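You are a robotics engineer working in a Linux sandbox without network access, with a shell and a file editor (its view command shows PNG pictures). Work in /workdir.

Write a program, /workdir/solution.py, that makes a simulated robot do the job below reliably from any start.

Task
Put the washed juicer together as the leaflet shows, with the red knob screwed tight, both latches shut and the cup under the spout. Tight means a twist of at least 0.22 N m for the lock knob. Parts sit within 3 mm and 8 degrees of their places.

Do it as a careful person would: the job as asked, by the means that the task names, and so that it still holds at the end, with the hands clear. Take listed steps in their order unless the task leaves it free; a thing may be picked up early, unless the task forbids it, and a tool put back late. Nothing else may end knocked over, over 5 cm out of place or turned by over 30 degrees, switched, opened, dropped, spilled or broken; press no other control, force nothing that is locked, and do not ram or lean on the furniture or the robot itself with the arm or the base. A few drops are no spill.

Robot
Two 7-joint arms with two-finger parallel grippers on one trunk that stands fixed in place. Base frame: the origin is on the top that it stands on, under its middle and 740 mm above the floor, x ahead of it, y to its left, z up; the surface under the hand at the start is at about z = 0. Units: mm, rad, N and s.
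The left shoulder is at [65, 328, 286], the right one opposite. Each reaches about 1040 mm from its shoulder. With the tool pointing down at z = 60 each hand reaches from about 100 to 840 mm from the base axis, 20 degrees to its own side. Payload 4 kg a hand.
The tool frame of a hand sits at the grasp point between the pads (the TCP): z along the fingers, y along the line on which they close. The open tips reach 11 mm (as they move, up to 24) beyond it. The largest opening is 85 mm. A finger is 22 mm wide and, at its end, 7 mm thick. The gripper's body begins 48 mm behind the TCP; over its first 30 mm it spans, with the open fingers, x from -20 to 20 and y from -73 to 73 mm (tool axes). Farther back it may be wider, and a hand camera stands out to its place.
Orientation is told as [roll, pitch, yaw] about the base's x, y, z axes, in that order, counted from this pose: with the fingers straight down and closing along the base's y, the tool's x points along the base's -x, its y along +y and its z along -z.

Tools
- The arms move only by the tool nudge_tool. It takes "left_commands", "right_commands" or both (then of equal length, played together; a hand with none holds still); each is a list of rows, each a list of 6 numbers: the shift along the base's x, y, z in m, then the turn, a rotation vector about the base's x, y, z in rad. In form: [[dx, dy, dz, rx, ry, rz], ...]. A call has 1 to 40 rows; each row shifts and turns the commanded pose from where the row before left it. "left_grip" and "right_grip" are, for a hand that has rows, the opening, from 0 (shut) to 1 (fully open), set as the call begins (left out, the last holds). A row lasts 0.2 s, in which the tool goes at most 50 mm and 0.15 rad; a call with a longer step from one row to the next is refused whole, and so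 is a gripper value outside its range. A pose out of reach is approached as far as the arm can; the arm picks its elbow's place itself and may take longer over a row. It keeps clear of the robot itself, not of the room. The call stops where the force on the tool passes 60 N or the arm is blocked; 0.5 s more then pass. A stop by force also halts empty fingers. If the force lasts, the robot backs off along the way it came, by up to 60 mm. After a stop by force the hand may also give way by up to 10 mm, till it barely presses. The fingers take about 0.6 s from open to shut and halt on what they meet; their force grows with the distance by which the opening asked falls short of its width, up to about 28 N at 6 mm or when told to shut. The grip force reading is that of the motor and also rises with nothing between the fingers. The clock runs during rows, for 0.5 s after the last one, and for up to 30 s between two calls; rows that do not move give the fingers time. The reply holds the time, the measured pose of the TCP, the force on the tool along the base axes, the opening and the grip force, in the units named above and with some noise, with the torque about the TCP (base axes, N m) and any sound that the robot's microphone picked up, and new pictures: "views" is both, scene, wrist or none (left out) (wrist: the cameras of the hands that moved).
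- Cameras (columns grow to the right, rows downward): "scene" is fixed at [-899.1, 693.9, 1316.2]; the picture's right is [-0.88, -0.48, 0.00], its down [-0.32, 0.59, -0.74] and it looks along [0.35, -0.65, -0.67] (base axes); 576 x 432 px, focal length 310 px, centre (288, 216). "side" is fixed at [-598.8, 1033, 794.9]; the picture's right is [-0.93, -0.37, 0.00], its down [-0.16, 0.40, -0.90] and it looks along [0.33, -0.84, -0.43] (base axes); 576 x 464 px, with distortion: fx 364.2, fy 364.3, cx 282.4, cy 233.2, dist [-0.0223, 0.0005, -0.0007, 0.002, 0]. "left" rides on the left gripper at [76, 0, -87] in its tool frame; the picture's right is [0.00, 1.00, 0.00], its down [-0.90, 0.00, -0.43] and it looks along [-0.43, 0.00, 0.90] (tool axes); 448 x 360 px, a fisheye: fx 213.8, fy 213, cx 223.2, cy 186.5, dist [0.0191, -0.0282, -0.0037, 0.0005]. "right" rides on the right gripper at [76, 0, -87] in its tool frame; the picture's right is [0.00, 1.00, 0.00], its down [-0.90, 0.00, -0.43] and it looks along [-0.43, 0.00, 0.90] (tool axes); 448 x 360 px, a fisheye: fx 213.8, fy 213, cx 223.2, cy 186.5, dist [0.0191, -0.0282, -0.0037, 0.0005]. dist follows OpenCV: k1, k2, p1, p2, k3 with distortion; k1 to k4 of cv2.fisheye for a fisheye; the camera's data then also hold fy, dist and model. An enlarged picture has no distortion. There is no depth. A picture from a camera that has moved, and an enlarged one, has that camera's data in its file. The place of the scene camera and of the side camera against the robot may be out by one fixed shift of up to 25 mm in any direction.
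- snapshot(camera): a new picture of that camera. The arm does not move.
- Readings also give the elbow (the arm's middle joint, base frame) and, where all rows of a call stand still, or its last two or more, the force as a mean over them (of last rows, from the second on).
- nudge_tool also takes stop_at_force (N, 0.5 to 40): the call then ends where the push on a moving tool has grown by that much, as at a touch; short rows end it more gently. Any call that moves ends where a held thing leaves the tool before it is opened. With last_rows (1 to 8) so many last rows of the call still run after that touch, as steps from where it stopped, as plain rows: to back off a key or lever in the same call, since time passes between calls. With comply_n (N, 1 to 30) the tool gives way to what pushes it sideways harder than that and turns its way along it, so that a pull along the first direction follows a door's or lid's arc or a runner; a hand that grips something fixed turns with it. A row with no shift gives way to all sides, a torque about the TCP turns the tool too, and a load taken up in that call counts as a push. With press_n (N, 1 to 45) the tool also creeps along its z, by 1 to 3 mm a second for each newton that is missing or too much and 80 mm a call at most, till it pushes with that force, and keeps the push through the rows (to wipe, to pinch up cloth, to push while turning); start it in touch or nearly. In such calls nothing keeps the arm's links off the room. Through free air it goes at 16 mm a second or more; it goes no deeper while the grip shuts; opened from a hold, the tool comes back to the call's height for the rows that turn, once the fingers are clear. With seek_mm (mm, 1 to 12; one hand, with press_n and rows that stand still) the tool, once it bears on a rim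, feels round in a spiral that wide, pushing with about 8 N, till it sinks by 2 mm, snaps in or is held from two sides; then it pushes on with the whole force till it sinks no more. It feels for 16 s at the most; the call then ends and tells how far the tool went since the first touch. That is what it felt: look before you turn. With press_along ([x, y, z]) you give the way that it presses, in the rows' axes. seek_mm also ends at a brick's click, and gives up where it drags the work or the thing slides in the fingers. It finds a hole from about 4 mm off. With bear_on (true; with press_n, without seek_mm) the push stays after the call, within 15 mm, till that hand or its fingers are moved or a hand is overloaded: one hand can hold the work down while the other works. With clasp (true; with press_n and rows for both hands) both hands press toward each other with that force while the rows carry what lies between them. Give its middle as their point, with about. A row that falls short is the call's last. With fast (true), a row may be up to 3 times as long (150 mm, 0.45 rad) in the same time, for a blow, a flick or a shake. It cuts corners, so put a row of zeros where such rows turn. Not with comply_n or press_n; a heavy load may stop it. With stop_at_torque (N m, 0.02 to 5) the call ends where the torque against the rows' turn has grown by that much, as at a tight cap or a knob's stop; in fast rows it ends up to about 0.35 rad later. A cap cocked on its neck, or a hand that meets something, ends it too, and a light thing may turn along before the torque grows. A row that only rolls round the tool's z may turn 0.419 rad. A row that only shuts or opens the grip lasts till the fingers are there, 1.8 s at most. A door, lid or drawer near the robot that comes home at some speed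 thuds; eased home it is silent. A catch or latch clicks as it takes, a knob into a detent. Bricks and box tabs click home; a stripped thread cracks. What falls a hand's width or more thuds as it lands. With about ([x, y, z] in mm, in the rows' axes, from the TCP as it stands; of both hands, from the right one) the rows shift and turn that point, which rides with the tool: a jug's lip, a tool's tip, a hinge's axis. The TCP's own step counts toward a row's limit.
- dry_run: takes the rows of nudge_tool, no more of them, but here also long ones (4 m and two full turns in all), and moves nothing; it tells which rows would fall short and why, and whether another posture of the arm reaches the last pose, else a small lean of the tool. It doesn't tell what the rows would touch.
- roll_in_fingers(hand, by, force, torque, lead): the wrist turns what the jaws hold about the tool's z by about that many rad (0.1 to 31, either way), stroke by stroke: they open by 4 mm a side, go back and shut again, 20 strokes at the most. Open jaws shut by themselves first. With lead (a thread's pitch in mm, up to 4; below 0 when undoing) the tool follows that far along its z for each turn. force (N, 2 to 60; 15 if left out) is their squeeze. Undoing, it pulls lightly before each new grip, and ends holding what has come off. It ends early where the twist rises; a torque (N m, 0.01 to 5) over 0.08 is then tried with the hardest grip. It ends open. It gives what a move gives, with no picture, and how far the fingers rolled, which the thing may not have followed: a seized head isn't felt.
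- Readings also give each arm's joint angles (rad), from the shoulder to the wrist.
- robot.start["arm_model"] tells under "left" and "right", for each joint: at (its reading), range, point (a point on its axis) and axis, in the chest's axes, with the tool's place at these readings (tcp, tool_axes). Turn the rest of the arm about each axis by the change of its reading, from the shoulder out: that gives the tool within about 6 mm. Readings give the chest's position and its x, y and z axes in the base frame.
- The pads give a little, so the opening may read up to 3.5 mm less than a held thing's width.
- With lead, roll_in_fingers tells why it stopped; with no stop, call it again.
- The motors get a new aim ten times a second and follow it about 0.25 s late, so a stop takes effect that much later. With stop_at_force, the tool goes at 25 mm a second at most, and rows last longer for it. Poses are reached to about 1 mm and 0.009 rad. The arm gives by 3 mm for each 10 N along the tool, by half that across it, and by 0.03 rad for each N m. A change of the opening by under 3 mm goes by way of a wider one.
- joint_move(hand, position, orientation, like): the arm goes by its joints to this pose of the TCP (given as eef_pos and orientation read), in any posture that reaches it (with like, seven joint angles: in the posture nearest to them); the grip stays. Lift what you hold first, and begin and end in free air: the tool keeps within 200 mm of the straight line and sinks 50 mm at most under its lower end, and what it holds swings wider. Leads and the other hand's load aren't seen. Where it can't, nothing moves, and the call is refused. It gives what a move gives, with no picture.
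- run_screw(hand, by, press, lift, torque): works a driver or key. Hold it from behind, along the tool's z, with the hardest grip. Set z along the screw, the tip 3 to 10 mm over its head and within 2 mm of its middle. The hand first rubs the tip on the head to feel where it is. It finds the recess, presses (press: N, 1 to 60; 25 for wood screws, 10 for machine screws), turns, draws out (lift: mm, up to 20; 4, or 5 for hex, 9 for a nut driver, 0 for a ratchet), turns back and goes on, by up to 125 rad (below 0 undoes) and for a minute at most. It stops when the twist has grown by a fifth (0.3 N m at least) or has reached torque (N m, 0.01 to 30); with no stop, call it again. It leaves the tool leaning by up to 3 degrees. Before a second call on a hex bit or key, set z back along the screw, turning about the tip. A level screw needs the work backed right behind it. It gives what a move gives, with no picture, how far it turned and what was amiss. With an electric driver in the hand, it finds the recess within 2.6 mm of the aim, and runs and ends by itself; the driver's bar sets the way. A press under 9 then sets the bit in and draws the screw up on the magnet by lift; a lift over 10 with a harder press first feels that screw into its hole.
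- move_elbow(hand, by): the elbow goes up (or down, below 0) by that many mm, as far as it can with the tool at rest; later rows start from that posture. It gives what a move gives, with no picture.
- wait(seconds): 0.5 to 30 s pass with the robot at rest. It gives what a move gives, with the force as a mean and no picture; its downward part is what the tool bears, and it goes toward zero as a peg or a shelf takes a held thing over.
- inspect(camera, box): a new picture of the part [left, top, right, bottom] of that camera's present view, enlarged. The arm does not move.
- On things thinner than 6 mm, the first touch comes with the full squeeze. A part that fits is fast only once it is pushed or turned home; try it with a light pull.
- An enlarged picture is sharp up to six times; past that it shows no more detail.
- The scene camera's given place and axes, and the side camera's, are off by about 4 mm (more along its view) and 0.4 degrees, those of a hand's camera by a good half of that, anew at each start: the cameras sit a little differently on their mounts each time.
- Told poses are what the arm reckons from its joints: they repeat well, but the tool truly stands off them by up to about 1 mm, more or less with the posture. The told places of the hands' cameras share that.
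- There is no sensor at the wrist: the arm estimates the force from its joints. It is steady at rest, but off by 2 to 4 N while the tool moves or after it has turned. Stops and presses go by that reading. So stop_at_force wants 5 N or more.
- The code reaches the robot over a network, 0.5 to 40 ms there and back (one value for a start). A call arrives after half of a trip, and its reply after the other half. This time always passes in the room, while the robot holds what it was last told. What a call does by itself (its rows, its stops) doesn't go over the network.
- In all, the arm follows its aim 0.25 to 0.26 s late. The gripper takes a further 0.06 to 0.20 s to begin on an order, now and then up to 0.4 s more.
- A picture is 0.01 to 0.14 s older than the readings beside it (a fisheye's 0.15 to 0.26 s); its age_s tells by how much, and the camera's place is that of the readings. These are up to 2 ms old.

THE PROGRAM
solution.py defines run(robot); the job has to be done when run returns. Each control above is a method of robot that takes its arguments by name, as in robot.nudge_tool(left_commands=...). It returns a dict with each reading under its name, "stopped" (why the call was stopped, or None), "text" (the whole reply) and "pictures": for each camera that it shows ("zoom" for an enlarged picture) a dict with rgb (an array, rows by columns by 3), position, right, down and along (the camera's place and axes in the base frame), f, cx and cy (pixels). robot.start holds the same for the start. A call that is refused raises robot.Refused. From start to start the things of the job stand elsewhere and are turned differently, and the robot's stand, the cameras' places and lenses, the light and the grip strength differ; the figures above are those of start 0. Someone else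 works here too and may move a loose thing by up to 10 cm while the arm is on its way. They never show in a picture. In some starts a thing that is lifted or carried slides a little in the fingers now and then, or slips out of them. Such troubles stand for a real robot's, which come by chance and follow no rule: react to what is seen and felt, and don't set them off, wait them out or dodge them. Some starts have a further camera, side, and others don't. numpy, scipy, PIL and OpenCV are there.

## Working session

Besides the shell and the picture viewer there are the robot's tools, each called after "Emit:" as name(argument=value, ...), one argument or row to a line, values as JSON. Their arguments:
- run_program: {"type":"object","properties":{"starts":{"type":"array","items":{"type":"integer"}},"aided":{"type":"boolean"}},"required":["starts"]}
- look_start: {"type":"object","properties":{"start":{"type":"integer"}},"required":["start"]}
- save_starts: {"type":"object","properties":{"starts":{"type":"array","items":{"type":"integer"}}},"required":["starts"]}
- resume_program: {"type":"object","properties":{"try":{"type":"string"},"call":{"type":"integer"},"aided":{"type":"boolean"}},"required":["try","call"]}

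Start 0 reads:
clock: 0.0
left_eef_pos: [359.8, 287.5, 388.7]
left_orientation: [0.002, -0.002, -0.002]
left_contact_force: [0.0, 0.0, 0.0]
left_ft_torque: [0.0, 0.0, 0.0]
left_width: 85.1
left_grip_force: 0.1
left_joint angles: [1.929, -0.48, 1.173, 1.651, 0.445, 1.679, 2.393]
left_elbow: [135.0, 504.1, 661.9]
right_eef_pos: [371.5, -59.9, 341.6]
right_orientation: [0.0, 0.0, 0.0]
right_contact_force: [0.0, 0.0, 0.0]
right_ft_torque: [0.0, 0.0, 0.0]
right_width: 85.1
right_grip_force: 0.0
right_joint angles: [0.562, 0.251, -0.199, 1.461, 0.049, 1.435, 2.381]
right_elbow: [151.1, -280.0, 693.9]
chest position: [-0.1, 0.1, 285.7]
chest axes: [[1.0, 0.0, 0.0], [0.0, 1.0, 0.0], [0.0, 0.0, 1.0]]
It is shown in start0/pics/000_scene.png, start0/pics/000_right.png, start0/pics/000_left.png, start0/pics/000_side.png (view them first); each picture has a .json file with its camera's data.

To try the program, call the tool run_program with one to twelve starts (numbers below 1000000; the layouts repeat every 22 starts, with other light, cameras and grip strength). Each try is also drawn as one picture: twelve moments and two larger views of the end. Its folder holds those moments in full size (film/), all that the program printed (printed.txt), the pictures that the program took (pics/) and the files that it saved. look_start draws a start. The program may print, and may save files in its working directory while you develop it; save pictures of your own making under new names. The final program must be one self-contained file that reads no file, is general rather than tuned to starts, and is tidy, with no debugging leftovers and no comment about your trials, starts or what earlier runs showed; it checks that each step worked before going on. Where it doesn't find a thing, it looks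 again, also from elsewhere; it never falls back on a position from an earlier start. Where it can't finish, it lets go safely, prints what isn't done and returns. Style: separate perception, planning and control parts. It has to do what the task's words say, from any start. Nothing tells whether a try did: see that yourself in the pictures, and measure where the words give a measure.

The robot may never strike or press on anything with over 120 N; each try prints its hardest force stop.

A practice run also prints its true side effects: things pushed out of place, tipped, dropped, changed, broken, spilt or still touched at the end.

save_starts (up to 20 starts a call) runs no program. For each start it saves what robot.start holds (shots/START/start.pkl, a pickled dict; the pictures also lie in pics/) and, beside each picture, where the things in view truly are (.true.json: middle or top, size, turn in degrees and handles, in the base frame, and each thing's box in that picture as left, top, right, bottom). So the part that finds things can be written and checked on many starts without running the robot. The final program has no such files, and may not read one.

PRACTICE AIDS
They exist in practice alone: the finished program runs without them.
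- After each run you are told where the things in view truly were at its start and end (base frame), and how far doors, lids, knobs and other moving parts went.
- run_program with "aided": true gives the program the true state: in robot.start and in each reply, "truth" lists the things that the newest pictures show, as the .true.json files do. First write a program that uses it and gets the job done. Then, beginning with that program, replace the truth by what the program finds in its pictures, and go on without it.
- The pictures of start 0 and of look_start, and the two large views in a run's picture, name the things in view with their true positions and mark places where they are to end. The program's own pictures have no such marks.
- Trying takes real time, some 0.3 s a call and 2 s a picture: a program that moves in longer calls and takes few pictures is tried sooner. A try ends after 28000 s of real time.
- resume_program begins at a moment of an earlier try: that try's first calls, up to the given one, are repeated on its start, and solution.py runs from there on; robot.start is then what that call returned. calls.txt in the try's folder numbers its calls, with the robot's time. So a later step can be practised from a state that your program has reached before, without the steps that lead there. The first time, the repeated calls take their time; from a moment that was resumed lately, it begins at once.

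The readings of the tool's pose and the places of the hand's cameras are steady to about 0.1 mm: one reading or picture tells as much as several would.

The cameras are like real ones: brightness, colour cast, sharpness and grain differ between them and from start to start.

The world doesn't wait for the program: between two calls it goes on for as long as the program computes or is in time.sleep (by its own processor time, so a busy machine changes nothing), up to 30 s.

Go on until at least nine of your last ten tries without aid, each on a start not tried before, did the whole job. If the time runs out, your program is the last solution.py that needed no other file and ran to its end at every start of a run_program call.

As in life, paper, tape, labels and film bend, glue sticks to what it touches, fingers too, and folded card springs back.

```bash
cd /workdir; ls -laR . | head -60; nproc; free -g; python3 -c "import cv2, scipy, numpy; print(cv2.__version__, scipy.__version__, numpy.__version__)"; pip list 2>/dev/null
```

```text
.:
total 16
drwxr-xr-x  4 agent agent 4096 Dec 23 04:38 .
drwxr-xr-x 22 root  root  4096 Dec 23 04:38 ..
drwxr-xr-x  2 agent agent 4096 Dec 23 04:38 pics
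drwxr-xr-x  3 agent agent 4096 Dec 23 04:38 start0

./pics:
total 8
drwxr-xr-x 2 agent agent 4096 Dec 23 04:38 .
drwxr-xr-x 4 agent agent 4096 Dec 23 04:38 ..

./start0:
total 12
drwxr-xr-x 3 agent agent 4096 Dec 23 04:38 .
drwxr-xr-x 4 agent agent 4096 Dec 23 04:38 ..
drwxr-xr-x 2 agent agent 4096 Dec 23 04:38 pics

./start0/pics:
total 1268
drwxr-xr-x 2 agent agent   4096 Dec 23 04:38 .
drwxr-xr-x 3 agent agent   4096 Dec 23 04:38 ..
-rw-r--r-- 1 agent agent    268 Jan  1  1970 000_left.json
-rw-r--r-- 1 agent agent 243111 Jan  1  1970 000_left.png
-rw-r--r-- 1 agent agent    270 Jan  1  1970 000_right.json
-rw-r--r-- 1 agent agent 230243 Jan  1  1970 000_right.png
-rw-r--r-- 1 agent agent    195 Jan  1  1970 000_scene.json
-rw-r--r-- 1 agent agent 419038 Jan  1  1970 000_scene.png
-rw-r--r-- 1 agent agent    274 Jan  1  1970 000_side.json
-rw-r--r-- 1 agent agent 371690 Jan  1  1970 000_side.png
2
               total        used        free      shared  buff/cache   available
Mem:               3           0           3           0           0           3
Swap:              0           0           0
4.12.0 1.16.1 2.3.5
```

View /workdir/start0/pics/000_scene.png

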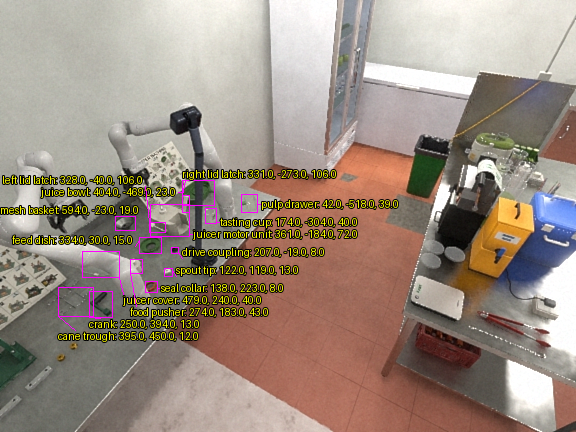

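View /workdir/start0/pics/000_right.png

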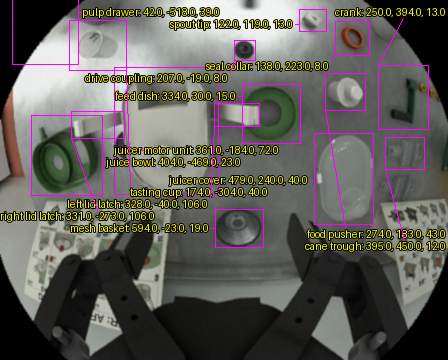

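View /workdir/start0/pics/000_left.png

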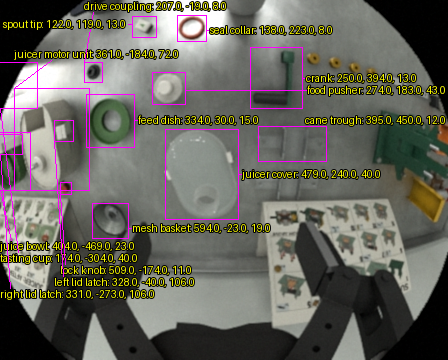

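View /workdir/start0/pics/000_side.png

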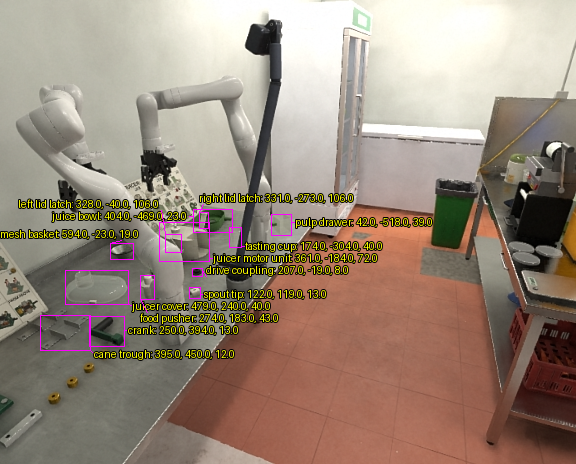

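Emit:
save_starts(
  starts=[0,1,2,3,4,5,6,7,8,9,10,11,12,13,14,15,16,17,18,19],
)

```text
shots/0: start.pkl, pics/000_scene.true.json, pics/000_right.true.json, pics/000_left.true.json, pics/000_side.true.json
shots/1: start.pkl, pics/000_scene.true.json, pics/000_right.true.json, pics/000_left.true.json, pics/000_side.true.json
shots/2: start.pkl, pics/000_scene.true.json, pics/000_right.true.json, pics/000_left.true.json, pics/000_side.true.json
shots/3: start.pkl, pics/000_scene.true.json, pics/000_right.true.json, pics/000_left.true.json, pics/000_side.true.json
shots/4: start.pkl, pics/000_scene.true.json, pics/000_right.true.json, pics/000_left.true.json, pics/000_side.true.json
shots/5: start.pkl, pics/000_scene.true.json, pics/000_right.true.json, pics/000_left.true.json, pics/000_side.true.json
shots/6: start.pkl, pics/000_scene.true.json, pics/000_right.true.json, pics/000_left.true.json, pics/000_side.true.json
shots/7: start.pkl, pics/000_scene.true.json, pics/000_right.true.json, pics/000_left.true.json, pics/000_side.true.json
shots/8: start.pkl, pics/000_scene.true.json, pics/000_right.true.json, pics/000_left.true.json, pics/000_side.true.json
shots/9: start.pkl, pics/000_scene.true.json, pics/000_right.true.json, pics/000_left.true.json, pics/000_side.true.json
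shots/10: start.pkl, pics/000_scene.true.json, pics/000_right.true.json, pics/000_left.true.json, pics/000_side.true.json
shots/11: start.pkl, pics/000_scene.true.json, pics/000_right.true.json, pics/000_left.true.json, pics/000_side.true.json
shots/12: start.pkl, pics/000_scene.true.json, pics/000_right.true.json, pics/000_left.true.json, pics/000_side.true.json
shots/13: start.pkl, pics/000_scene.true.json, pics/000_right.true.json, pics/000_left.true.json, pics/000_side.true.json
shots/14: start.pkl, pics/000_scene.true.json, pics/000_right.true.json, pics/000_left.true.json, pics/000_side.true.json
shots/15: start.pkl, pics/000_scene.true.json, pics/000_right.true.json, pics/000_left.true.json, pics/000_side.true.json
shots/16: start.pkl, pics/000_scene.true.json, pics/000_right.true.json, pics/000_left.true.json, pics/000_side.true.json
shots/17: start.pkl, pics/000_scene.true.json, pics/000_right.true.json, pics/000_left.true.json, pics/000_side.true.json
shots/18: start.pkl, pics/000_scene.true.json, pics/000_right.true.json, pics/000_left.true.json, pics/000_side.true.json
shots/19: start.pkl, pics/000_scene.true.json, pics/000_right.true.json, pics/000_left.true.json, pics/000_side.true.json
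```

```bash
cd /workdir; cat start0/pics/*.json; ls -R shots | head -40
```

```text
{"position": [284.4, 287.0, 475.9], "right": [0.0014, 1.0, 0.0012], "down": [0.902, -0.0019, 0.4316], "along": [0.4316, 0.0005, -0.9021], "f": 213.8, "cx": 223.2, "cy": 186.5, "fy": 213.0, "dist": [0.0191, -0.0282, -0.0037, 0.0005], "model": "fisheye", "age_s": 0.191}{"position": [295.9, -60.4, 429.3], "right": [0.0005, 1.0, -0.0012], "down": [0.9029, 0.0001, 0.4298], "along": [0.4298, -0.0014, -0.9029], "f": 213.8, "cx": 223.2, "cy": 186.5, "fy": 213.0, "dist": [0.0191, -0.0282, -0.0037, 0.0005], "model": "fisheye", "age_s": 0.226}{"position": [-899.1, 693.9, 1316.2], "right": [-0.8795, -0.4759, 0.0], "down": [-0.3188, 0.5892, -0.7424], "along": [0.3533, -0.6529, -0.67], "f": 310.5, "cx": 288.0, "cy": 216.0, "age_s": 0.04}{"position": [-598.8, 1033.0, 794.9], "right": [-0.93, -0.3675, 0.0], "down": [-0.1564, 0.3958, -0.9049], "along": [0.3326, -0.8416, -0.4256], "f": 364.2, "cx": 282.4, "cy": 233.2, "fy": 364.3, "dist": [-0.0223, 0.0005, -0.0007, 0.002, 0], "model": "radial", "age_s": 0.046}shots:
0
1
10
11
12
13
14
15
16
17
18
19
2
3
4
5
6
7
8
9

shots/0:
pics
start.pkl

shots/0/pics:
000_left.json
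000_left.png
000_left.true.json
000_right.json
000_right.png
000_right.true.json
000_scene.json
000_scene.png
000_scene.true.json
000_side.json
000_side.png
000_side.true.json
```

```bash
cd /workdir; cat shots/0/pics/000_left.true.json; echo; cat shots/0/pics/000_scene.true.json; python3 -c "
import pickle
d=pickle.load(open('shots/0/start.pkl','rb'))
for k,v in d.items():
    if k=='pictures':
        for c,p in v.items(): print(c,{a:(b if a!='rgb' else b.shape) for a,b in p.items()})
    else: print(k,repr(v))
"
```

```text
{"time_s": 0.0, "things": [{"name": "juicer motor unit", "centre": [361.0, -184.0, 72.0], "size": [230.0, 231.0, 144.0], "yaw": -89.0, "tilt": 0, "foot_top_z": [0.0, 144.0], "box": [14, 88, 89, 190]}, {"name": "pulp drawer", "centre": [42.0, -518.0, 39.0], "size": [80.0, 90.0, 78.0], "yaw": 139.0, "tilt": 0, "foot_top_z": [0.0, 78.0], "handles": [[64.0, -492.0, 48.0]]}, {"name": "juice bowl", "centre": [404.0, -469.0, 23.0], "size": [180.0, 224.0, 45.0], "yaw": -166.0, "tilt": 0, "foot_top_z": [0.0, 45.0], "handles": [[490.0, -448.0, 36.0]], "box": [-7, 132, 30, 190]}, {"name": "seal collar", "centre": [138.0, 223.0, 8.0], "size": [56.0, 56.0, 15.0], "yaw": -45.0, "tilt": 0, "foot_top_z": [0.0, 15.0], "box": [177, 15, 206, 41]}, {"name": "drive coupling", "centre": [207.0, -19.0, 8.0], "size": [38.0, 39.0, 16.0], "yaw": 67.0, "tilt": 0, "foot_top_z": [0.0, 16.0], "box": [84, 62, 102, 82]}, {"name": "mesh basket", "centre": [594.0, -23.0, 19.0], "size": [108.0, 108.0, 38.0], "yaw": 125.0, "tilt": 0, "foot_top_z": [0.0, 38.0], "handles": [[624.0, -66.0, 34.0]], "box": [92, 203, 128, 238]}, {"name": "juicer cover", "centre": [479.0, 240.0, 40.0], "size": [160.0, 224.0, 80.0], "yaw": -73.0, "tilt": 0, "foot_top_z": [0.0, 80.0], "handles": [[517.0, 252.0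, 56.0]], "box": [165, 129, 238, 219]}, {"name": "feed dish", "centre": [334.0, 30.0, 15.0], "size": [110.0, 110.0, 30.0], "yaw": -94.0, "tilt": 0, "foot_top_z": [0.0, 30.0], "handles": [[338.0, 83.0, 24.0]], "box": [86, 94, 134, 147]}, {"name": "food pusher", "centre": [274.0, 183.0, 43.0], "size": [58.0, 58.0, 86.0], "yaw": -34.0, "tilt": 0, "foot_top_z": [0.0, 86.0], "box": [152, 72, 185, 104]}, {"name": "spout tip", "centre": [122.0, 119.0, 13.0], "size": [33.0, 25.0, 25.0], "yaw": -122.0, "tilt": 0, "foot_top_z": [0.0, 25.0], "box": [132, 16, 156, 37]}, {"name": "tasting cup", "centre": [174.0, -304.0, 40.0], "size": [57.0, 57.0, 80.0], "yaw": -82.0, "tilt": 0, "foot_top_z": [0.0, 80.0], "box": [-1, 62, 37, 108]}, {"name": "lock knob", "centre": [509.0, -174.0, 11.0], "size": [28.0, 28.0, 22.0], "yaw": -86.0, "tilt": 0, "foot_top_z": [0.0, 22.0], "box": [60, 182, 71, 194]}, {"name": "left lid latch", "centre": [328.0, -40.0, 106.0], "handles": [[327.0, -21.0, 135.0]], "moves": "turns", "axis": [-1.0, -0.01, 0.0], "pivot": [328.0, -73.0, 50.0], "now": 30.0, "shut_open": [0.0, 30.0], "box": [54, 120, 73, 141]}, {"name": "right lid latch", "centre": [331.0, -273.0, 106.0], "handles": [[331.0, -292.0, 135.0]], "moves": "turns", "axis": [1.0, 0.01, 0.0], "pivot": [330.0, -239.0, 50.0], "now": 30.0, "shut_open": [0.0, 30.0], "box": [-2, 134, 22, 154]}, {"name": "crank", "centre": [250.0, 394.0, 13.0], "size": [82.0, 26.0, 121.0], "yaw": -90.0, "tilt": 90, "foot_top_z": [0.0, 26.0], "handles": [[252.0, 427.0, 13.0]], "box": [250, 47, 302, 108]}, {"name": "cane trough", "centre": [395.0, 450.0, 12.0], "size": [164.0, 70.0, 24.0], "yaw": -90.0, "tilt": 0, "foot_top_z": [0.0, 24.0], "handles": [[395.0, 450.0, 14.0]], "box": [258, 126, 326, 161]}]}
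{"time_s": 0.0, "things": [{"name": "juicer motor unit", "centre": [361.0, -184.0, 72.0], "size": [230.0, 231.0, 144.0], "yaw": -89.0, "tilt": 0, "foot_top_z": [0.0, 144.0], "box": [150, 204, 189, 236]}, {"name": "pulp drawer", "centre": [42.0, -518.0, 39.0], "size": [80.0, 90.0, 78.0], "yaw": 139.0, "tilt": 0, "foot_top_z": [0.0, 78.0], "handles": [[64.0, -492.0, 48.0]], "box": [241, 194, 257, 212]}, {"name": "juice bowl", "centre": [404.0, -469.0, 23.0], "size": [180.0, 224.0, 45.0], "yaw": -166.0, "tilt": 0, "foot_top_z": [0.0, 45.0], "handles": [[490.0, -448.0, 36.0]], "box": [182, 180, 214, 205]}, {"name": "seal collar", "centre": [138.0, 223.0, 8.0], "size": [56.0, 56.0, 15.0], "yaw": -45.0, "tilt": 0, "foot_top_z": [0.0, 15.0], "box": [145, 281, 157, 292]}, {"name": "drive coupling", "centre": [207.0, -19.0, 8.0], "size": [38.0, 39.0, 16.0], "yaw": 67.0, "tilt": 0, "foot_top_z": [0.0, 16.0], "box": [171, 247, 178, 253]}, {"name": "mesh basket", "centre": [594.0, -23.0, 19.0], "size": [108.0, 108.0, 38.0], "yaw": 125.0, "tilt": 0, "foot_top_z": [0.0, 38.0], "handles": [[624.0, -66.0, 34.0]], "box": [115, 216, 135, 230]}, {"name": "juicer cover", "centre": [479.0, 240.0, 40.0], "size": [160.0, 224.0, 80.0], "yaw": -73.0, "tilt": 0, "foot_top_z": [0.0, 80.0], "handles": [[517.0, 252.0, 56.0]], "box": [82, 251, 119, 277]}, {"name": "feed dish", "centre": [334.0, 30.0, 15.0], "size": [110.0, 110.0, 30.0], "yaw": -94.0, "tilt": 0, "foot_top_z": [0.0, 30.0], "handles": [[338.0, 83.0, 24.0]], "box": [139, 237, 161, 253]}, {"name": "food pusher", "centre": [274.0, 183.0, 43.0], "size": [58.0, 58.0, 86.0], "yaw": -34.0, "tilt": 0, "foot_top_z": [0.0, 86.0], "box": [130, 259, 142, 273]}, {"name": "spout tip", "centre": [122.0, 119.0, 13.0], "size": [33.0, 25.0, 25.0], "yaw":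 -122.0, "tilt": 0, "foot_top_z": [0.0, 25.0], "box": [164, 268, 172, 276]}, {"name": "tasting cup", "centre": [174.0, -304.0, 40.0], "size": [57.0, 57.0, 80.0], "yaw": -82.0, "tilt": 0, "foot_top_z": [0.0, 80.0], "box": [205, 208, 216, 223]}, {"name": "lock knob", "centre": [509.0, -174.0, 11.0], "size": [28.0, 28.0, 22.0], "yaw": -86.0, "tilt": 0, "foot_top_z": [0.0, 22.0]}, {"name": "left lid latch", "centre": [328.0, -40.0, 106.0], "handles": [[327.0, -21.0, 135.0]], "moves": "turns", "axis": [-1.0, -0.01, 0.0], "pivot": [328.0, -73.0, 50.0], "now": 30.0, "shut_open": [0.0, 30.0], "box": [149, 222, 165, 232]}, {"name": "right lid latch", "centre": [331.0, -273.0, 106.0], "handles": [[331.0, -292.0, 135.0]], "moves": "turns", "axis": [1.0, 0.01, 0.0], "pivot": [330.0, -239.0, 50.0], "now": 30.0, "shut_open": [0.0, 30.0], "box": [182, 195, 189, 212]}, {"name": "crank", "centre": [250.0, 394.0, 13.0], "size": [82.0, 26.0, 121.0], "yaw": -90.0, "tilt": 90, "foot_top_z": [0.0, 26.0], "handles": [[252.0, 427.0, 13.0]], "box": [89, 291, 112, 317]}, {"name": "cane trough", "centre": [395.0, 450.0, 12.0], "size": [164.0, 70.0, 24.0], "yaw": -90.0, "tilt": 0, "foot_top_z": [0.0, 24.0], "handles": [[395.0, 450.0, 14.0]], "box": [58, 287, 93, 316]}]}stopped None
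text 'clock: 0.0\nleft_eef_pos: [359.8, 287.5, 388.7]\nleft_orientation: [0.002, -0.002, -0.002]\nleft_contact_force: [0.0, 0.0, 0.0]\nleft_ft_torque: [0.0, 0.0, 0.0]\nleft_width: 85.1\nleft_grip_force: 0.1\nleft_joint angles: [1.929, -0.48, 1.173, 1.651, 0.445, 1.679, 2.393]\nleft_elbow: [135.0, 504.1, 661.9]\nright_eef_pos: [371.5, -59.9, 341.6]\nright_orientation: [0.0, 0.0, 0.0]\nright_contact_force: [0.0, 0.0, 0.0]\nright_ft_torque: [0.0, 0.0, 0.0]\nright_width: 85.1\nright_grip_force: 0.0\nright_joint angles: [0.562, 0.251, -0.199, 1.461, 0.049, 1.435, 2.381]\nright_elbow: [151.1, -280.0, 693.9]\nchest position: [-0.1, 0.1, 285.7]\nchest axes: [[1.0, 0.0, 0.0], [0.0, 1.0, 0.0], [0.0, 0.0, 1.0]]'
clock 0.0
left_eef_pos [359.8, 287.5, 388.7]
left_orientation [0.002, -0.002, -0.002]
left_contact_force [0.0, 0.0, 0.0]
left_ft_torque [0.0, 0.0, 0.0]
left_width 85.1
left_grip_force 0.1
left_joint angles [1.929, -0.48, 1.173, 1.651, 0.445, 1.679, 2.393]
left_elbow [135.0, 504.1, 661.9]
right_eef_pos [371.5, -59.9, 341.6]
right_orientation [0.0, 0.0, 0.0]
right_contact_force [0.0, 0.0, 0.0]
right_ft_torque [0.0, 0.0, 0.0]
right_width 85.1
right_grip_force 0.0
right_joint angles [0.562, 0.251, -0.199, 1.461, 0.049, 1.435, 2.381]
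right_elbow [151.1, -280.0, 693.9]
chest position [-0.1, 0.1, 285.7]
chest axes [[1.0, 0.0, 0.0], [0.0, 1.0, 0.0], [0.0, 0.0, 1.0]]
scene {'position': array([-899.1,  693.9, 1316.2]), 'right': array([-0.8795, -0.4759,  0.    ]), 'down': array([-0.3188,  0.5892, -0.7424]), 'along': array([ 0.3533, -0.6529, -0.67  ]), 'f': 310.5, 'cx': 288.0, 'cy': 216.0, 'age_s': 0.04, 'rgb': (432, 576, 3)}
right {'position': array([295.9, -60.4, 429.3]), 'right': array([ 5.0e-04,  1.0e+00, -1.2e-03]), 'down': array([9.029e-01, 1.000e-04, 4.298e-01]), 'along': array([ 0.4298, -0.0014, -0.9029]), 'f': 213.8, 'cx': 223.2, 'cy': 186.5, 'fy': 213.0, 'dist': array([ 0.0191, -0.0282, -0.0037,  0.0005]), 'model': 'fisheye', 'age_s': 0.226, 'rgb': (360, 448, 3)}
left {'position': array([284.4, 287. , 475.9]), 'right': array([0.0014, 1.    , 0.0012]), 'down': array([ 0.902 , -0.0019,  0.4316]), 'along': array([ 4.316e-01,  5.000e-04, -9.021e-01]), 'f': 213.8, 'cx': 223.2, 'cy': 186.5, 'fy': 213.0, 'dist': array([ 0.0191, -0.0282, -0.0037,  0.0005]), 'model': 'fisheye', 'age_s': 0.191, 'rgb': (360, 448, 3)}
side {'position': array([-598.8, 1033. ,  794.9]), 'right': array([-0.93  , -0.3675,  0.    ]), 'down': array([-0.1564,  0.3958, -0.9049]), 'along': array([ 0.3326, -0.8416, -0.4256]), 'f': 364.2, 'cx': 282.4, 'cy': 233.2, 'fy': 364.3, 'dist': array([-0.0223,  0.0005, -0.0007,  0.002 ,  0.    ]), 'model': 'radial', 'age_s': 0.046, 'rgb': (464, 576, 3)}
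arm_model {'left': {'at': [1.92841, -0.48031, 1.17216, 1.65073, 0.44558, 1.67918, 2.39285], 'range': [[-3.05433, 3.05433], [-2.19911, 2.19911], [-3.05433, 3.05433], [0.03491, 2.53073], [-3.05433, 3.05433], [-2.04204, 2.04204], [-3.05433, 3.05433]], 'point': [[60.0, 330.0, -128.3], [65.0, 328.1, 0.0], [105.0, 417.0, 186.6], [134.9, 504.0, 375.9], [282.4, 358.8, 401.1], [359.4, 286.9, 412.5], [359.5, 287.1, 245.1]], 'axis': [[0.0, 0.0, -1.0], [0.9367, -0.3501, 0.0], [0.1618, 0.4329, 0.8868], [0.6497, 0.6297, -0.4259], [0.7274, -0.6776, 0.108], [0.6814, 0.7319, 0.0029], [0.0018, 0.0023, -1.0]], 'slides': [False, False, False, False, False, False, False], 'tcp': [359.8, 287.4, 103.0], 'tool_axes': [[-1.0, 0.001, -0.0018], [0.0009, 1.0, 0.0023], [0.0018, 0.0023, -1.0]]}, 'right': {'at': [0.56165, 0.2515, -0.19879, 1.46102, 0.04974, 1.43414, 2.38063], 'range': [[-3.05433, 3.05433], [-2.19911, 2.19911], [-3.05433, 3.05433], [0.03491, 2.53073], [-3.05433, 3.05433], [-2.04204, 2.04204], [-3.05433, 3.05433]], 'point': [[60.0, -330.0, -128.3], [62.9, -334.5, 0.0], [110.6, -312.1, 203.8], [150.5, -279.5, 407.9], [295.7, -132.5, 379.8], [371.5, -60.0, 365.3], [371.4, -59.8, 197.9]], 'axis': [[0.0, 0.0, 1.0], [-0.5326, 0.8464, 0.0], [-0.2106, -0.1325, -0.9685], [-0.684, 0.7278, 0.0492], [-0.7173, -0.6833, 0.1363], [-0.6898, 0.724, 0.0], [0.0, 0.0, 1.0]], 'slides': [False, False, False, False, False, False, False], 'tcp': [371.4, -59.9, 55.8], 'tool_axes': [[-1.0, -0.0002, 0.0], [-0.0002, 1.0, 0.0], [0.0, 0.0, -1.0]]}}
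```

Emit:
save_starts(
  starts=[20,21,22,23],
)

```text
shots/20: start.pkl, pics/000_scene.true.json, pics/000_right.true.json, pics/000_left.true.json, pics/000_side.true.json
shots/21: start.pkl, pics/000_scene.true.json, pics/000_right.true.json, pics/000_left.true.json, pics/000_side.true.json
shots/22: start.pkl, pics/000_scene.true.json, pics/000_right.true.json, pics/000_left.true.json, pics/000_side.true.json
shots/23: start.pkl, pics/000_scene.true.json, pics/000_right.true.json, pics/000_left.true.json, pics/000_side.true.json
```

```bash
cd /workdir; mkdir -p tools view; cat > tools/truth.py <<'E'
import json,glob,pickle
def things(s):
    T={}
    for f in glob.glob(f'/workdir/shots/{s}/pics/*.true.json'):
        for t in json.load(open(f))['things']: T[t['name']]=t
    return T
def start(s): return pickle.load(open(f'/workdir/shots/{s}/start.pkl','rb'))
E
python3 - <<'E'
import sys; sys.path.insert(0,'/workdir/tools')
from truth import *
names=[]
for s in range(24):
    T=things(s); d=start(s)
    print(s,list(d['pictures']),d['left_eef_pos'],d['right_eef_pos'],d['chest position'],len(T))
    for n in T:
        if n not in names: names.append(n)
for n in names:
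    print(n)
    for s in range(24):
        t=things(s).get(n)
        if t and n in('juicer motor unit',): print('  ',s,t.get('centre'),t.get('size'),t.get('yaw'),t.get('tilt'),t.get('foot_top_z'))
        elif t: print('  ',s,[int(x) for x in t.get('centre')],int(t.get('yaw',0)),end=';')
    print()
E
```

```text
0 ['scene', 'right', 'left', 'side'] [359.8, 287.5, 388.7] [371.5, -59.9, 341.6] [-0.1, 0.1, 285.7] 16
1 ['scene', 'right', 'left', 'side'] [366.2, 83.8, 386.3] [391.8, -242.0, 382.5] [-0.2, 0.0, 286.0] 15
2 ['scene', 'right', 'left', 'side'] [537.0, 89.0, 298.7] [370.4, -272.1, 361.4] [0.0, -0.1, 285.8] 15
3 ['scene', 'right', 'left', 'side'] [453.8, 73.2, 374.0] [377.0, -263.4, 356.7] [-0.1, 0.0, 285.7] 15
4 ['scene', 'right', 'left', 'side'] [452.2, 84.9, 334.9] [465.0, -281.0, 312.0] [-0.0, -0.1, 285.7] 15
5 ['scene', 'right', 'left', 'side'] [389.1, 578.0, 342.4] [375.1, 22.0, 375.1] [-0.1, -0.1, 285.8] 16
6 ['scene', 'right', 'left', 'side'] [543.4, -0.4, 294.4] [424.3, -461.7, 299.7] [-0.0, -0.1, 285.9] 16
7 ['scene', 'right', 'left', 'side'] [438.1, 139.9, 352.4] [487.4, -240.6, 321.3] [0.2, -0.0, 285.9] 15
8 ['scene', 'right', 'left', 'side'] [460.3, -0.4, 388.9] [392.6, -480.1, 330.3] [-0.0, 0.1, 285.8] 15
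9 ['scene', 'right', 'left', 'side'] [342.6, 154.9, 381.3] [350.0, -137.5, 385.8] [0.2, -0.1, 285.9] 16
10 ['scene', 'right', 'left', 'side'] [536.6, 85.6, 331.0] [449.1, -306.0, 300.9] [0.1, -0.0, 285.8] 15
11 ['scene', 'right', 'left', 'side'] [397.1, 232.6, 291.8] [364.2, -93.3, 342.5] [0.1, -0.1, 285.8] 16
12 ['scene', 'right', 'left', 'side'] [413.5, 201.2, 332.7] [488.7, -238.2, 309.3] [0.0, -0.1, 286.0] 16
13 ['scene', 'right', 'left', 'side'] [441.0, 130.2, 346.2] [432.1, -157.1, 307.8] [-0.2, -0.0, 285.8] 15
14 ['scene', 'right', 'left', 'side'] [437.5, 143.1, 351.5] [421.3, -184.6, 344.7] [-0.0, -0.2, 285.7] 15
15 ['scene', 'right', 'left', 'side'] [458.9, -27.6, 388.5] [427.0, -619.1, 287.4] [-0.1, 0.0, 285.7] 15
16 ['scene', 'right', 'left', 'side'] [540.1, -55.7, 308.5] [323.2, -477.6, 385.7] [0.0, 0.1, 285.7] 16
17 ['scene', 'right', 'left', 'side'] [428.1, 167.7, 307.0] [428.3, -167.4, 280.4] [0.0, -0.0, 285.7] 16
18 ['scene', 'right', 'left', 'side'] [358.1, 115.3, 380.9] [455.8, -296.5, 315.3] [-0.2, -0.1, 285.6] 15
19 ['scene', 'right', 'left', 'side'] [459.4, -16.6, 388.8] [425.5, -459.9, 386.3] [0.1, -0.0, 285.7] 15
20 ['scene', 'right', 'left', 'side'] [451.8, -86.4, 310.0] [442.9, -477.3, 320.9] [-0.1, -0.1, 285.9] 15
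21 ['scene', 'right', 'left', 'side'] [541.5, -46.2, 303.4] [409.5, -474.8, 326.6] [0.0, -0.0, 285.7] 15
22 ['scene', 'right', 'left', 'side'] [454.6, 297.1, 298.6] [439.7, -135.3, 292.0] [0.1, -0.1, 285.8] 15
23 ['scene', 'right', 'left', 'side'] [454.1, 68.8, 389.0] [383.6, -254.4, 381.5] [0.0, -0.1, 285.7] 15
juicer motor unit
   0 [361.0, -184.0, 72.0] [230.0, 231.0, 144.0] -89.0 0 [0.0, 144.0]
   1 [357.0, -219.0, 72.0] [230.0, 231.0, 144.0] 91.0 0 [0.0, 144.0]
   2 [365.0, -289.0, 72.0] [230.0, 231.0, 144.0] -90.0 0 [0.0, 144.0]
   3 [410.0, -242.0, 72.0] [230.0, 231.0, 144.0] 89.0 0 [0.0, 144.0]
   4 [352.0, -297.0, 72.0] [230.0, 231.0, 144.0] -84.0 0 [0.0, 144.0]
   5 [368.0, 3.0, 72.0] [230.0, 231.0, 144.0] 6.0 0 [0.0, 144.0]
   6 [365.0, -400.0, 72.0] [230.0, 231.0, 144.0] -92.0 0 [0.0, 144.0]
   7 [413.0, -193.0, 72.0] [230.0, 231.0, 144.0] 177.0 0 [0.0, 144.0]
   8 [375.0, -307.0, 72.0] [230.0, 231.0, 144.0] -92.0 0 [0.0, 144.0]
   9 [315.0, -179.0, 72.0] [230.0, 231.0, 144.0] -93.0 0 [0.0, 144.0]
   10 [344.0, -202.0, 72.0] [230.0, 231.0, 144.0] -91.0 0 [0.0, 144.0]
   11 [399.0, -206.0, 72.0] [230.0, 231.0, 144.0] -10.0 0 [0.0, 144.0]
   12 [392.0, -243.0, 72.0] [230.0, 231.0, 144.0] 179.0 0 [0.0, 144.0]
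   13 [391.0, -125.0, 72.0] [230.0, 231.0, 144.0] -5.0 0 [0.0, 144.0]
   14 [379.0, -217.0, 72.0] [230.0, 231.0, 144.0] -89.0 0 [0.0, 144.0]
   15 [323.0, -334.0, 72.0] [230.0, 231.0, 144.0] -97.0 0 [0.0, 144.0]
   16 [375.0, -419.0, 72.0] [230.0, 231.0, 144.0] -95.0 0 [0.0, 144.0]
   17 [368.0, -233.0, 72.0] [230.0, 231.0, 144.0] -86.0 0 [0.0, 144.0]
   18 [328.0, -277.0, 72.0] [230.0, 231.0, 144.0] -172.0 0 [0.0, 144.0]
   19 [340.0, -330.0, 72.0] [230.0, 231.0, 144.0] -96.0 0 [0.0, 144.0]
   20 [372.0, -431.0, 72.0] [230.0, 231.0, 144.0] -176.0 0 [0.0, 144.0]
   21 [395.0, -686.0, 72.0] [230.0, 231.0, 144.0] -98.0 0 [0.0, 144.0]
   22 [361.0, -184.0, 72.0] [230.0, 231.0, 144.0] -89.0 0 [0.0, 144.0]
   23 [357.0, -219.0, 72.0] [230.0, 231.0, 144.0] 91.0 0 [0.0, 144.0]

pulp drawer
   0 [42, -518, 39] 139;   1 [-34, -448, 39] 18;   2 [164, -444, 39] -2;   3 [69, -459, 39] 172;   4 [134, -463, 39] -177;   5 [145, -55, 39] 56;   6 [90, -643, 39] -155;   7 [115, -500, 39] 166;   8 [229, -526, 39] 15;   9 [142, -426, 39] -179;   10 [96, -491, 39] -26;   11 [205, -452, 39] -48;   12 [134, -459, 39] 144;   13 [116, -442, 39] 103;   14 [83, -533, 39] 57;   15 [145, -742, 39] -163;   16 [169, -791, 39] 131;   17 [133, -467, 39] 7;   18 [215, -501, 39] -15;   19 [167, -619, 39] 137;   20 [238, -739, 39] 97;   21 [129, -1021, 39] -160;   22 [43, -518, 39] 139;   23 [-35, -448, 39] 18;
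juice bowl
   0 [404, -469, 23] -166;   1 [362, -471, 23] -94;   2 [384, -592, 23] -88;   3 [420, -633, 23] -179;   4 [329, -593, 23] -173;   5 [386, -294, 23] 171;   6 [336, -677, 23] 75;   7 [395, -519, 23] 125;   8 [416, -632, 23] 166;   9 [343, -582, 23] 175;   10 [408, -581, 23] -86;   11 [402, -534, 23] 5;   12 [396, -503, 23] 170;   13 [415, -368, 23] -90;   14 [350, -475, 23] -87;   15 [334, -589, 23] -92;   16 [385, -681, 23] -73;   17 [415, -468, 23] -90;   18 [384, -549, 23] 174;   19 [371, -591, 23] -96;   20 [429, -727, 23] -179;   21 [422, -965, 23] -90;   22 [404, -468, 23] -166;   23 [362, -471, 23] -94;
seal collar
   0 [138, 223, 8] -45;   1 [183, 50, 8] -134;   2 [129, -2, 8] -176;   3 [177, -114, 8] 124;   4 [161, -34, 8] -137;   5 [229, 500, 8] 11;   6 [224, -165, 8] 110;   7 [219, 168, 8] -109;   8 [160, -271, 8] 144;   9 [304, 48, 8] 155;   10 [198, 190, 8] 179;   11 [234, 188, 8] 57;   12 [88, 213, 8] -146;   13 [237, 53, 8] -4;   14 [122, 121, 8] -79;   15 [26, -112, 8] -165;   16 [159, -232, 8] -96;   17 [126, -41, 8] 132;   18 [243, 107, 8] -142;   19 [78, -111, 8] 128;   20 [145, -38, 8] -33;   21 [193, -389, 8] 69;   22 [138, 223, 8] -45;   23 [183, 50, 8] -134;
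drive coupling
   0 [207, -19, 8] 67;   1 [144, -153, 8] -87;   2 [185, -115, 8] 37;   3 [309, 136, 8] 23;   4 [124, 52, 8] -64;   5 [135, 65, 8] 25;   6 [164, -266, 8] 98;   7 [115, -17, 8] -28;   8 [364, -141, 8] 0;   9 [190, 46, 8] -155;   10 [152, -253, 8] -103;   11 [145, 292, 8] 14;   12 [184, -239, 8] -86;   13 [148, 383, 8] -179;   14 [90, -56, 8] 88;   15 [87, -14, 8] -82;   16 [189, -354, 8] 101;   17 [138, -132, 8] -39;   18 [146, -148, 8] 8;   19 [123, -215, 8] 1;   20 [186, -376, 8] -71;   21 [210, -558, 8] 83;   22 [207, -19, 8] 67;   23 [144, -153, 8] -87;
mesh basket
   0 [594, -23, 19] 125;   1 [516, -22, 19] 100;   2 [565, -118, 19] 10;   3 [470, -55, 19] -90;   4 [546, -72, 19] 92;   5 [619, 150, 19] 101;   6 [576, -136, 19] 67;   7 [572, 11, 19] -81;   8 [637, -108, 19] 176;   9 [453, 16, 19] 177;   10 [614, 38, 19] 7;   11 [492, 20, 19] -67;   12 [481, -19, 19] 66;   13 [605, 72, 19] -160;   14 [584, -4, 19] -108;   15 [575, -174, 19] 63;   16 [466, -145, 19] 83;   17 [641, 3, 19] -55;   18 [438, -55, 19] 150;   19 [581, -138, 19] 164;   20 [477, -189, 19] -94;   21 [391, -466, 19] -7;   22 [594, -23, 19] 125;   23 [516, -22, 19] 100;
juicer cover
   0 [479, 240, 40] -73;   1 [387, 194, 40] -91;   2 [438, 118, 40] -93;   3 [492, 113, 40] 96;   4 [454, 242, 40] -82;   5 [462, 435, 40] -75;   6 [387, 46, 40] 88;   7 [503, 218, 40] -97;   8 [416, 128, 40] -81;   9 [397, 192, 40] -90;   10 [433, 205, 40] -86;   11 [432, 210, 40] -94;   12 [542, 202, 40] 71;   13 [315, 332, 40] -93;   14 [401, 207, 40] -73;   15 [429, 86, 40] 90;   16 [526, 28, 40] -88;   17 [443, 219, 40] -95;   18 [420, 185, 40] -94;   19 [449, 126, 40] -83;   20 [404, 14, 40] -97;   21 [399, -289, 40] -79;   22 [479, 240, 40] -73;   23 [387, 194, 40] -91;
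feed dish
   0 [334, 30, 15] -94;   1 [312, 34, 15] -97;   2 [394, -58, 15] -85;   3 [325, -55, 15] -90;   4 [350, -77, 15] -113;   5 [314, 233, 15] -54;   6 [366, -174, 15] 129;   7 [329, 25, 15] -26;   8 [380, -47, 15] 178;   9 [52, -175, 15] 100;   10 [274, 19, 15] -81;   11 [280, 0, 15] -90;   12 [303, -9, 15] -176;   13 [342, 106, 15] 91;   14 [359, 4, 15] -94;   15 [269, -86, 15] -74;   16 [278, -205, 15] -93;   17 [365, 8, 15] -162;   18 [202, -34, 15] -110;   19 [341, -106, 15] -132;   20 [313, -180, 15] -173;   21 [167, -702, 15] 44;   22 [334, 30, 15] -94;   23 [312, 34, 15] -97;
food pusher
   0 [274, 183, 43] -34;   1 [50, 214, 43] 162;   2 [128, 225, 43] -155;   3 [143, 123, 43] -71;   4 [196, 276, 43] -41;   5 [243, 360, 43] 7;   6 [151, 61, 43] 1;   7 [314, 187, 43] -174;   8 [173, -130, 43] 100;   9 [133, 208, 43] -179;   10 [13, 96, 43] 172;   11 [-13, 106, 43] -38;   12 [274, 235, 43] -6;   13 [93, 124, 43] 167;   14 [217, 286, 43] 88;   15 [186, 113, 43] -36;   16 [204, 54, 43] -50;   17 [106, 125, 43] 21;   18 [243, 222, 43] 158;   19 [164, 22, 43] -66;   20 [75, -226, 43] -28;   21 [84, -514, 43] 85;   22 [274, 183, 43] -34;   23 [50, 214, 43] 162;
spout tip
   0 [122, 119, 13] -122;   1 [172, -44, 13] -26;   2 [285, -88, 13] 139;   3 [119, 36, 13] -159;   4 [289, 31, 13] -102;   5 [92, 240, 13] -94;   6 [529, -294, 13] -10;   7 [195, -99, 13] 171;   8 [277, -22, 13] 133;   9 [210, 128, 13] 109;   10 [161, -378, 13] -140;   11 [114, 94, 13] -148;   12 [272, 136, 13] -140;   13 [217, -193, 13] 52;   14 [248, 71, 13] 1;   15 [50, -233, 13] -7;   16 [69, -71, 13] -23;   17 [176, 151, 13] -1;   18 [105, 85, 13] 94;   19 [67, 115, 13] 144;   20 [199, -527, 13] 52;   21 [177, -321, 13] -16;   22 [122, 119, 13] -122;   23 [172, -44, 13] -26;
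tasting cup
   0 [174, -304, 40] -82;   1 [156, -435, 40] -41;   2 [196, -303, 40] 74;   3 [186, -513, 40] 43;   4 [148, -204, 40] 36;   5 [190, -390, 40] -165;   6 [107, -442, 40] -52;   7 [223, -282, 40] -133;   8 [198, -391, 40] 11;   9 [89, -558, 40] 78;   10 [142, -88, 40] -131;   11 [134, -182, 40] 21;   12 [188, -344, 40] -164;   13 [52, -201, 40] 165;   14 [195, -140, 40] -83;   15 [92, -519, 40] -113;   16 [70, -535, 40] -52;   17 [247, -518, 40] -149;   18 [103, -234, 40] -176;   19 [128, -453, 40] 1;   20 [36, -584, 40] 133;   21 [233, -887, 40] -147;   22 [174, -304, 40] -82;   23 [155, -435, 40] -41;
lock knob
   0 [509, -174, 11] -86;   1 [79, -516, 11] 24;   2 [434, -439, 11] 63;   3 [344, -440, 11] 128;   4 [141, -368, 11] 11;   5 [101, -202, 11] 172;   6 [195, -420, 11] -5;   7 [146, -350, 11] 156;   8 [123, -469, 11] -73;   9 [170, -517, 11] 24;   10 [276, -394, 11] 44;   11 [154, -67, 11] -162;   12 [78, -164, 11] -154;   13 [221, -276, 11] 35;   14 [212, -347, 11] -69;   15 [42, -448, 11] -168;   16 [207, -455, 11] 27;   17 [176, -253, 11] -178;   18 [81, -43, 11] -68;   19 [515, -421, 11] -122;   20 [78, -503, 11] 114;   21 [154, -820, 11] -149;   22 [509, -174, 11] -86;   23 [79, -516, 11] 24;
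left lid latch
   0 [328, -40, 106] 0;   1 [391, -363, 106] 0;   2 [334, -144, 106] 0;   3 [439, -387, 106] 0;   4 [306, -157, 106] 0;   5 [227, -43, 106] 0;   6 [337, -255, 106] 0;   7 [559, -170, 106] 0;   8 [349, -161, 106] 0;   9 [290, -33, 106] 0;   10 [314, -57, 106] 0;   11 [252, -211, 106] 0;   12 [537, -214, 106] 0;   13 [245, -145, 106] 0;   14 [345, -74, 106] 0;   15 [310, -186, 106] 0;   16 [356, -273, 106] 0;   17 [327, -91, 106] 0;   18 [466, -225, 106] 0;   19 [322, -183, 106] 0;   20 [514, -390, 106] 0;   21 [383, -539, 106] 0;   22 [328, -40, 106] 0;   23 [391, -363, 106] 0;
right lid latch
   0 [331, -273, 106] 0;   1 [387, -130, 106] 0;   2 [334, -378, 106] 0;   3 [444, -154, 106] 0;   4 [329, -389, 106] 0;   5 [459, -20, 106] 0;   6 [331, -488, 106] 0;   7 [326, -156, 106] 0;   8 [340, -394, 106] 0;   9 [280, -266, 106] 0;   10 [312, -290, 106] 0;   11 [481, -253, 106] 0;   12 [304, -209, 106] 0;   13 [477, -164, 106] 0;   14 [349, -307, 106] 0;   15 [281, -418, 106] 0;   16 [337, -505, 106] 0;   17 [342, -324, 106] 0;   18 [235, -259, 106] 0;   19 [300, -415, 106] 0;   20 [281, -406, 106] 0;   22 [331, -273, 106] 0;   23 [387, -130, 106] 0;
crank
   0 [250, 394, 13] -90;   5 [250, 594, 13] -90;   9 [200, 344, 13] -90;   11 [250, 394, 13] -90;   12 [249, 394, 13] -90;   17 [249, 394, 13] -90;
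cane trough
   0 [395, 450, 12] -90;   2 [395, 350, 12] -90;   5 [395, 650, 12] -90;   6 [500, 250, 12] -90;   9 [345, 400, 12] -90;   11 [395, 450, 12] -90;   16 [500, 250, 12] -90;   21 [395, -50, 12] -90;   22 [395, 450, 12] -90;
juicer leaflet
   1 [597, -400, 133] -90;   3 [647, -450, 133] -90;   4 [606, -457, 133] -94;   6 [631, -605, 133] -89;   7 [649, -382, 133] -90;   8 [647, -450, 133] -90;   10 [650, -303, 133] -90;   12 [635, -329, 133] -86;   13 [647, -250, 133] -90;   14 [647, -328, 133] -90;   15 [590, -515, 133] -90;   16 [643, -540, 133] -90;   17 [645, -341, 133] -89;   18 [597, -400, 133] -90;   19 [647, -450, 133] -90;   20 [646, -543, 133] -89;   23 [597, -400, 133] -90;
cane mill leaflet
   21 [647, 100, 133] -90;
```

Emit:
look_start(
  start=1,
)

```text
clock: 0.0
left_eef_pos: [366.2, 83.8, 386.3]
left_orientation: [0.0, 0.002, 0.002]
left_contact_force: [0.0, 0.0, 0.0]
left_ft_torque: [0.0, 0.0, 0.0]
left_width: 85.2
left_grip_force: 0.0
left_joint angles: [0.791, 0.187, 0.15, 1.396, -0.028, 1.562, 2.498]
left_elbow: [119.0, 277.9, 699.0]
right_eef_pos: [391.8, -242.0, 382.5]
right_orientation: [0.002, -0.002, -0.002]
right_contact_force: [0.0, 0.0, 0.0]
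right_ft_torque: [0.0, 0.0, 0.0]
right_width: 85.2
right_grip_force: 0.0
right_joint angles: [-0.826, 0.401, -1.566, 1.52, 0.403, 1.613, 2.419]
right_elbow: [159.0, -454.0, 676.0]
chest position: [-0.2, 0.0, 286.0]
chest axes: [[1.0, 0.0004, 0.0], [-0.0004, 1.0, 0.0], [0.0, 0.0, 1.0]]
pictures: runs/003_start1/pics/000_scene.png, runs/003_start1/pics/000_right.png, runs/003_start1/pics/000_left.png, runs/003_start1/pics/000_side.png
```

```bash
cd /workdir; python3 - <<'E'
from PIL import Image
W,H=448,360
ss=[0,1,5,7,12,21]
im=Image.new('RGB',(W*4,H*3))
for i,s in enumerate(ss):
    for j,c in enumerate(['right','left']):
        im.paste(Image.open(f'shots/{s}/pics/000_{c}.png'),(((i%2)*2+j)*W,(i//2)*H))
im.save('view/a.png')
E
```

```text
(no output)
```

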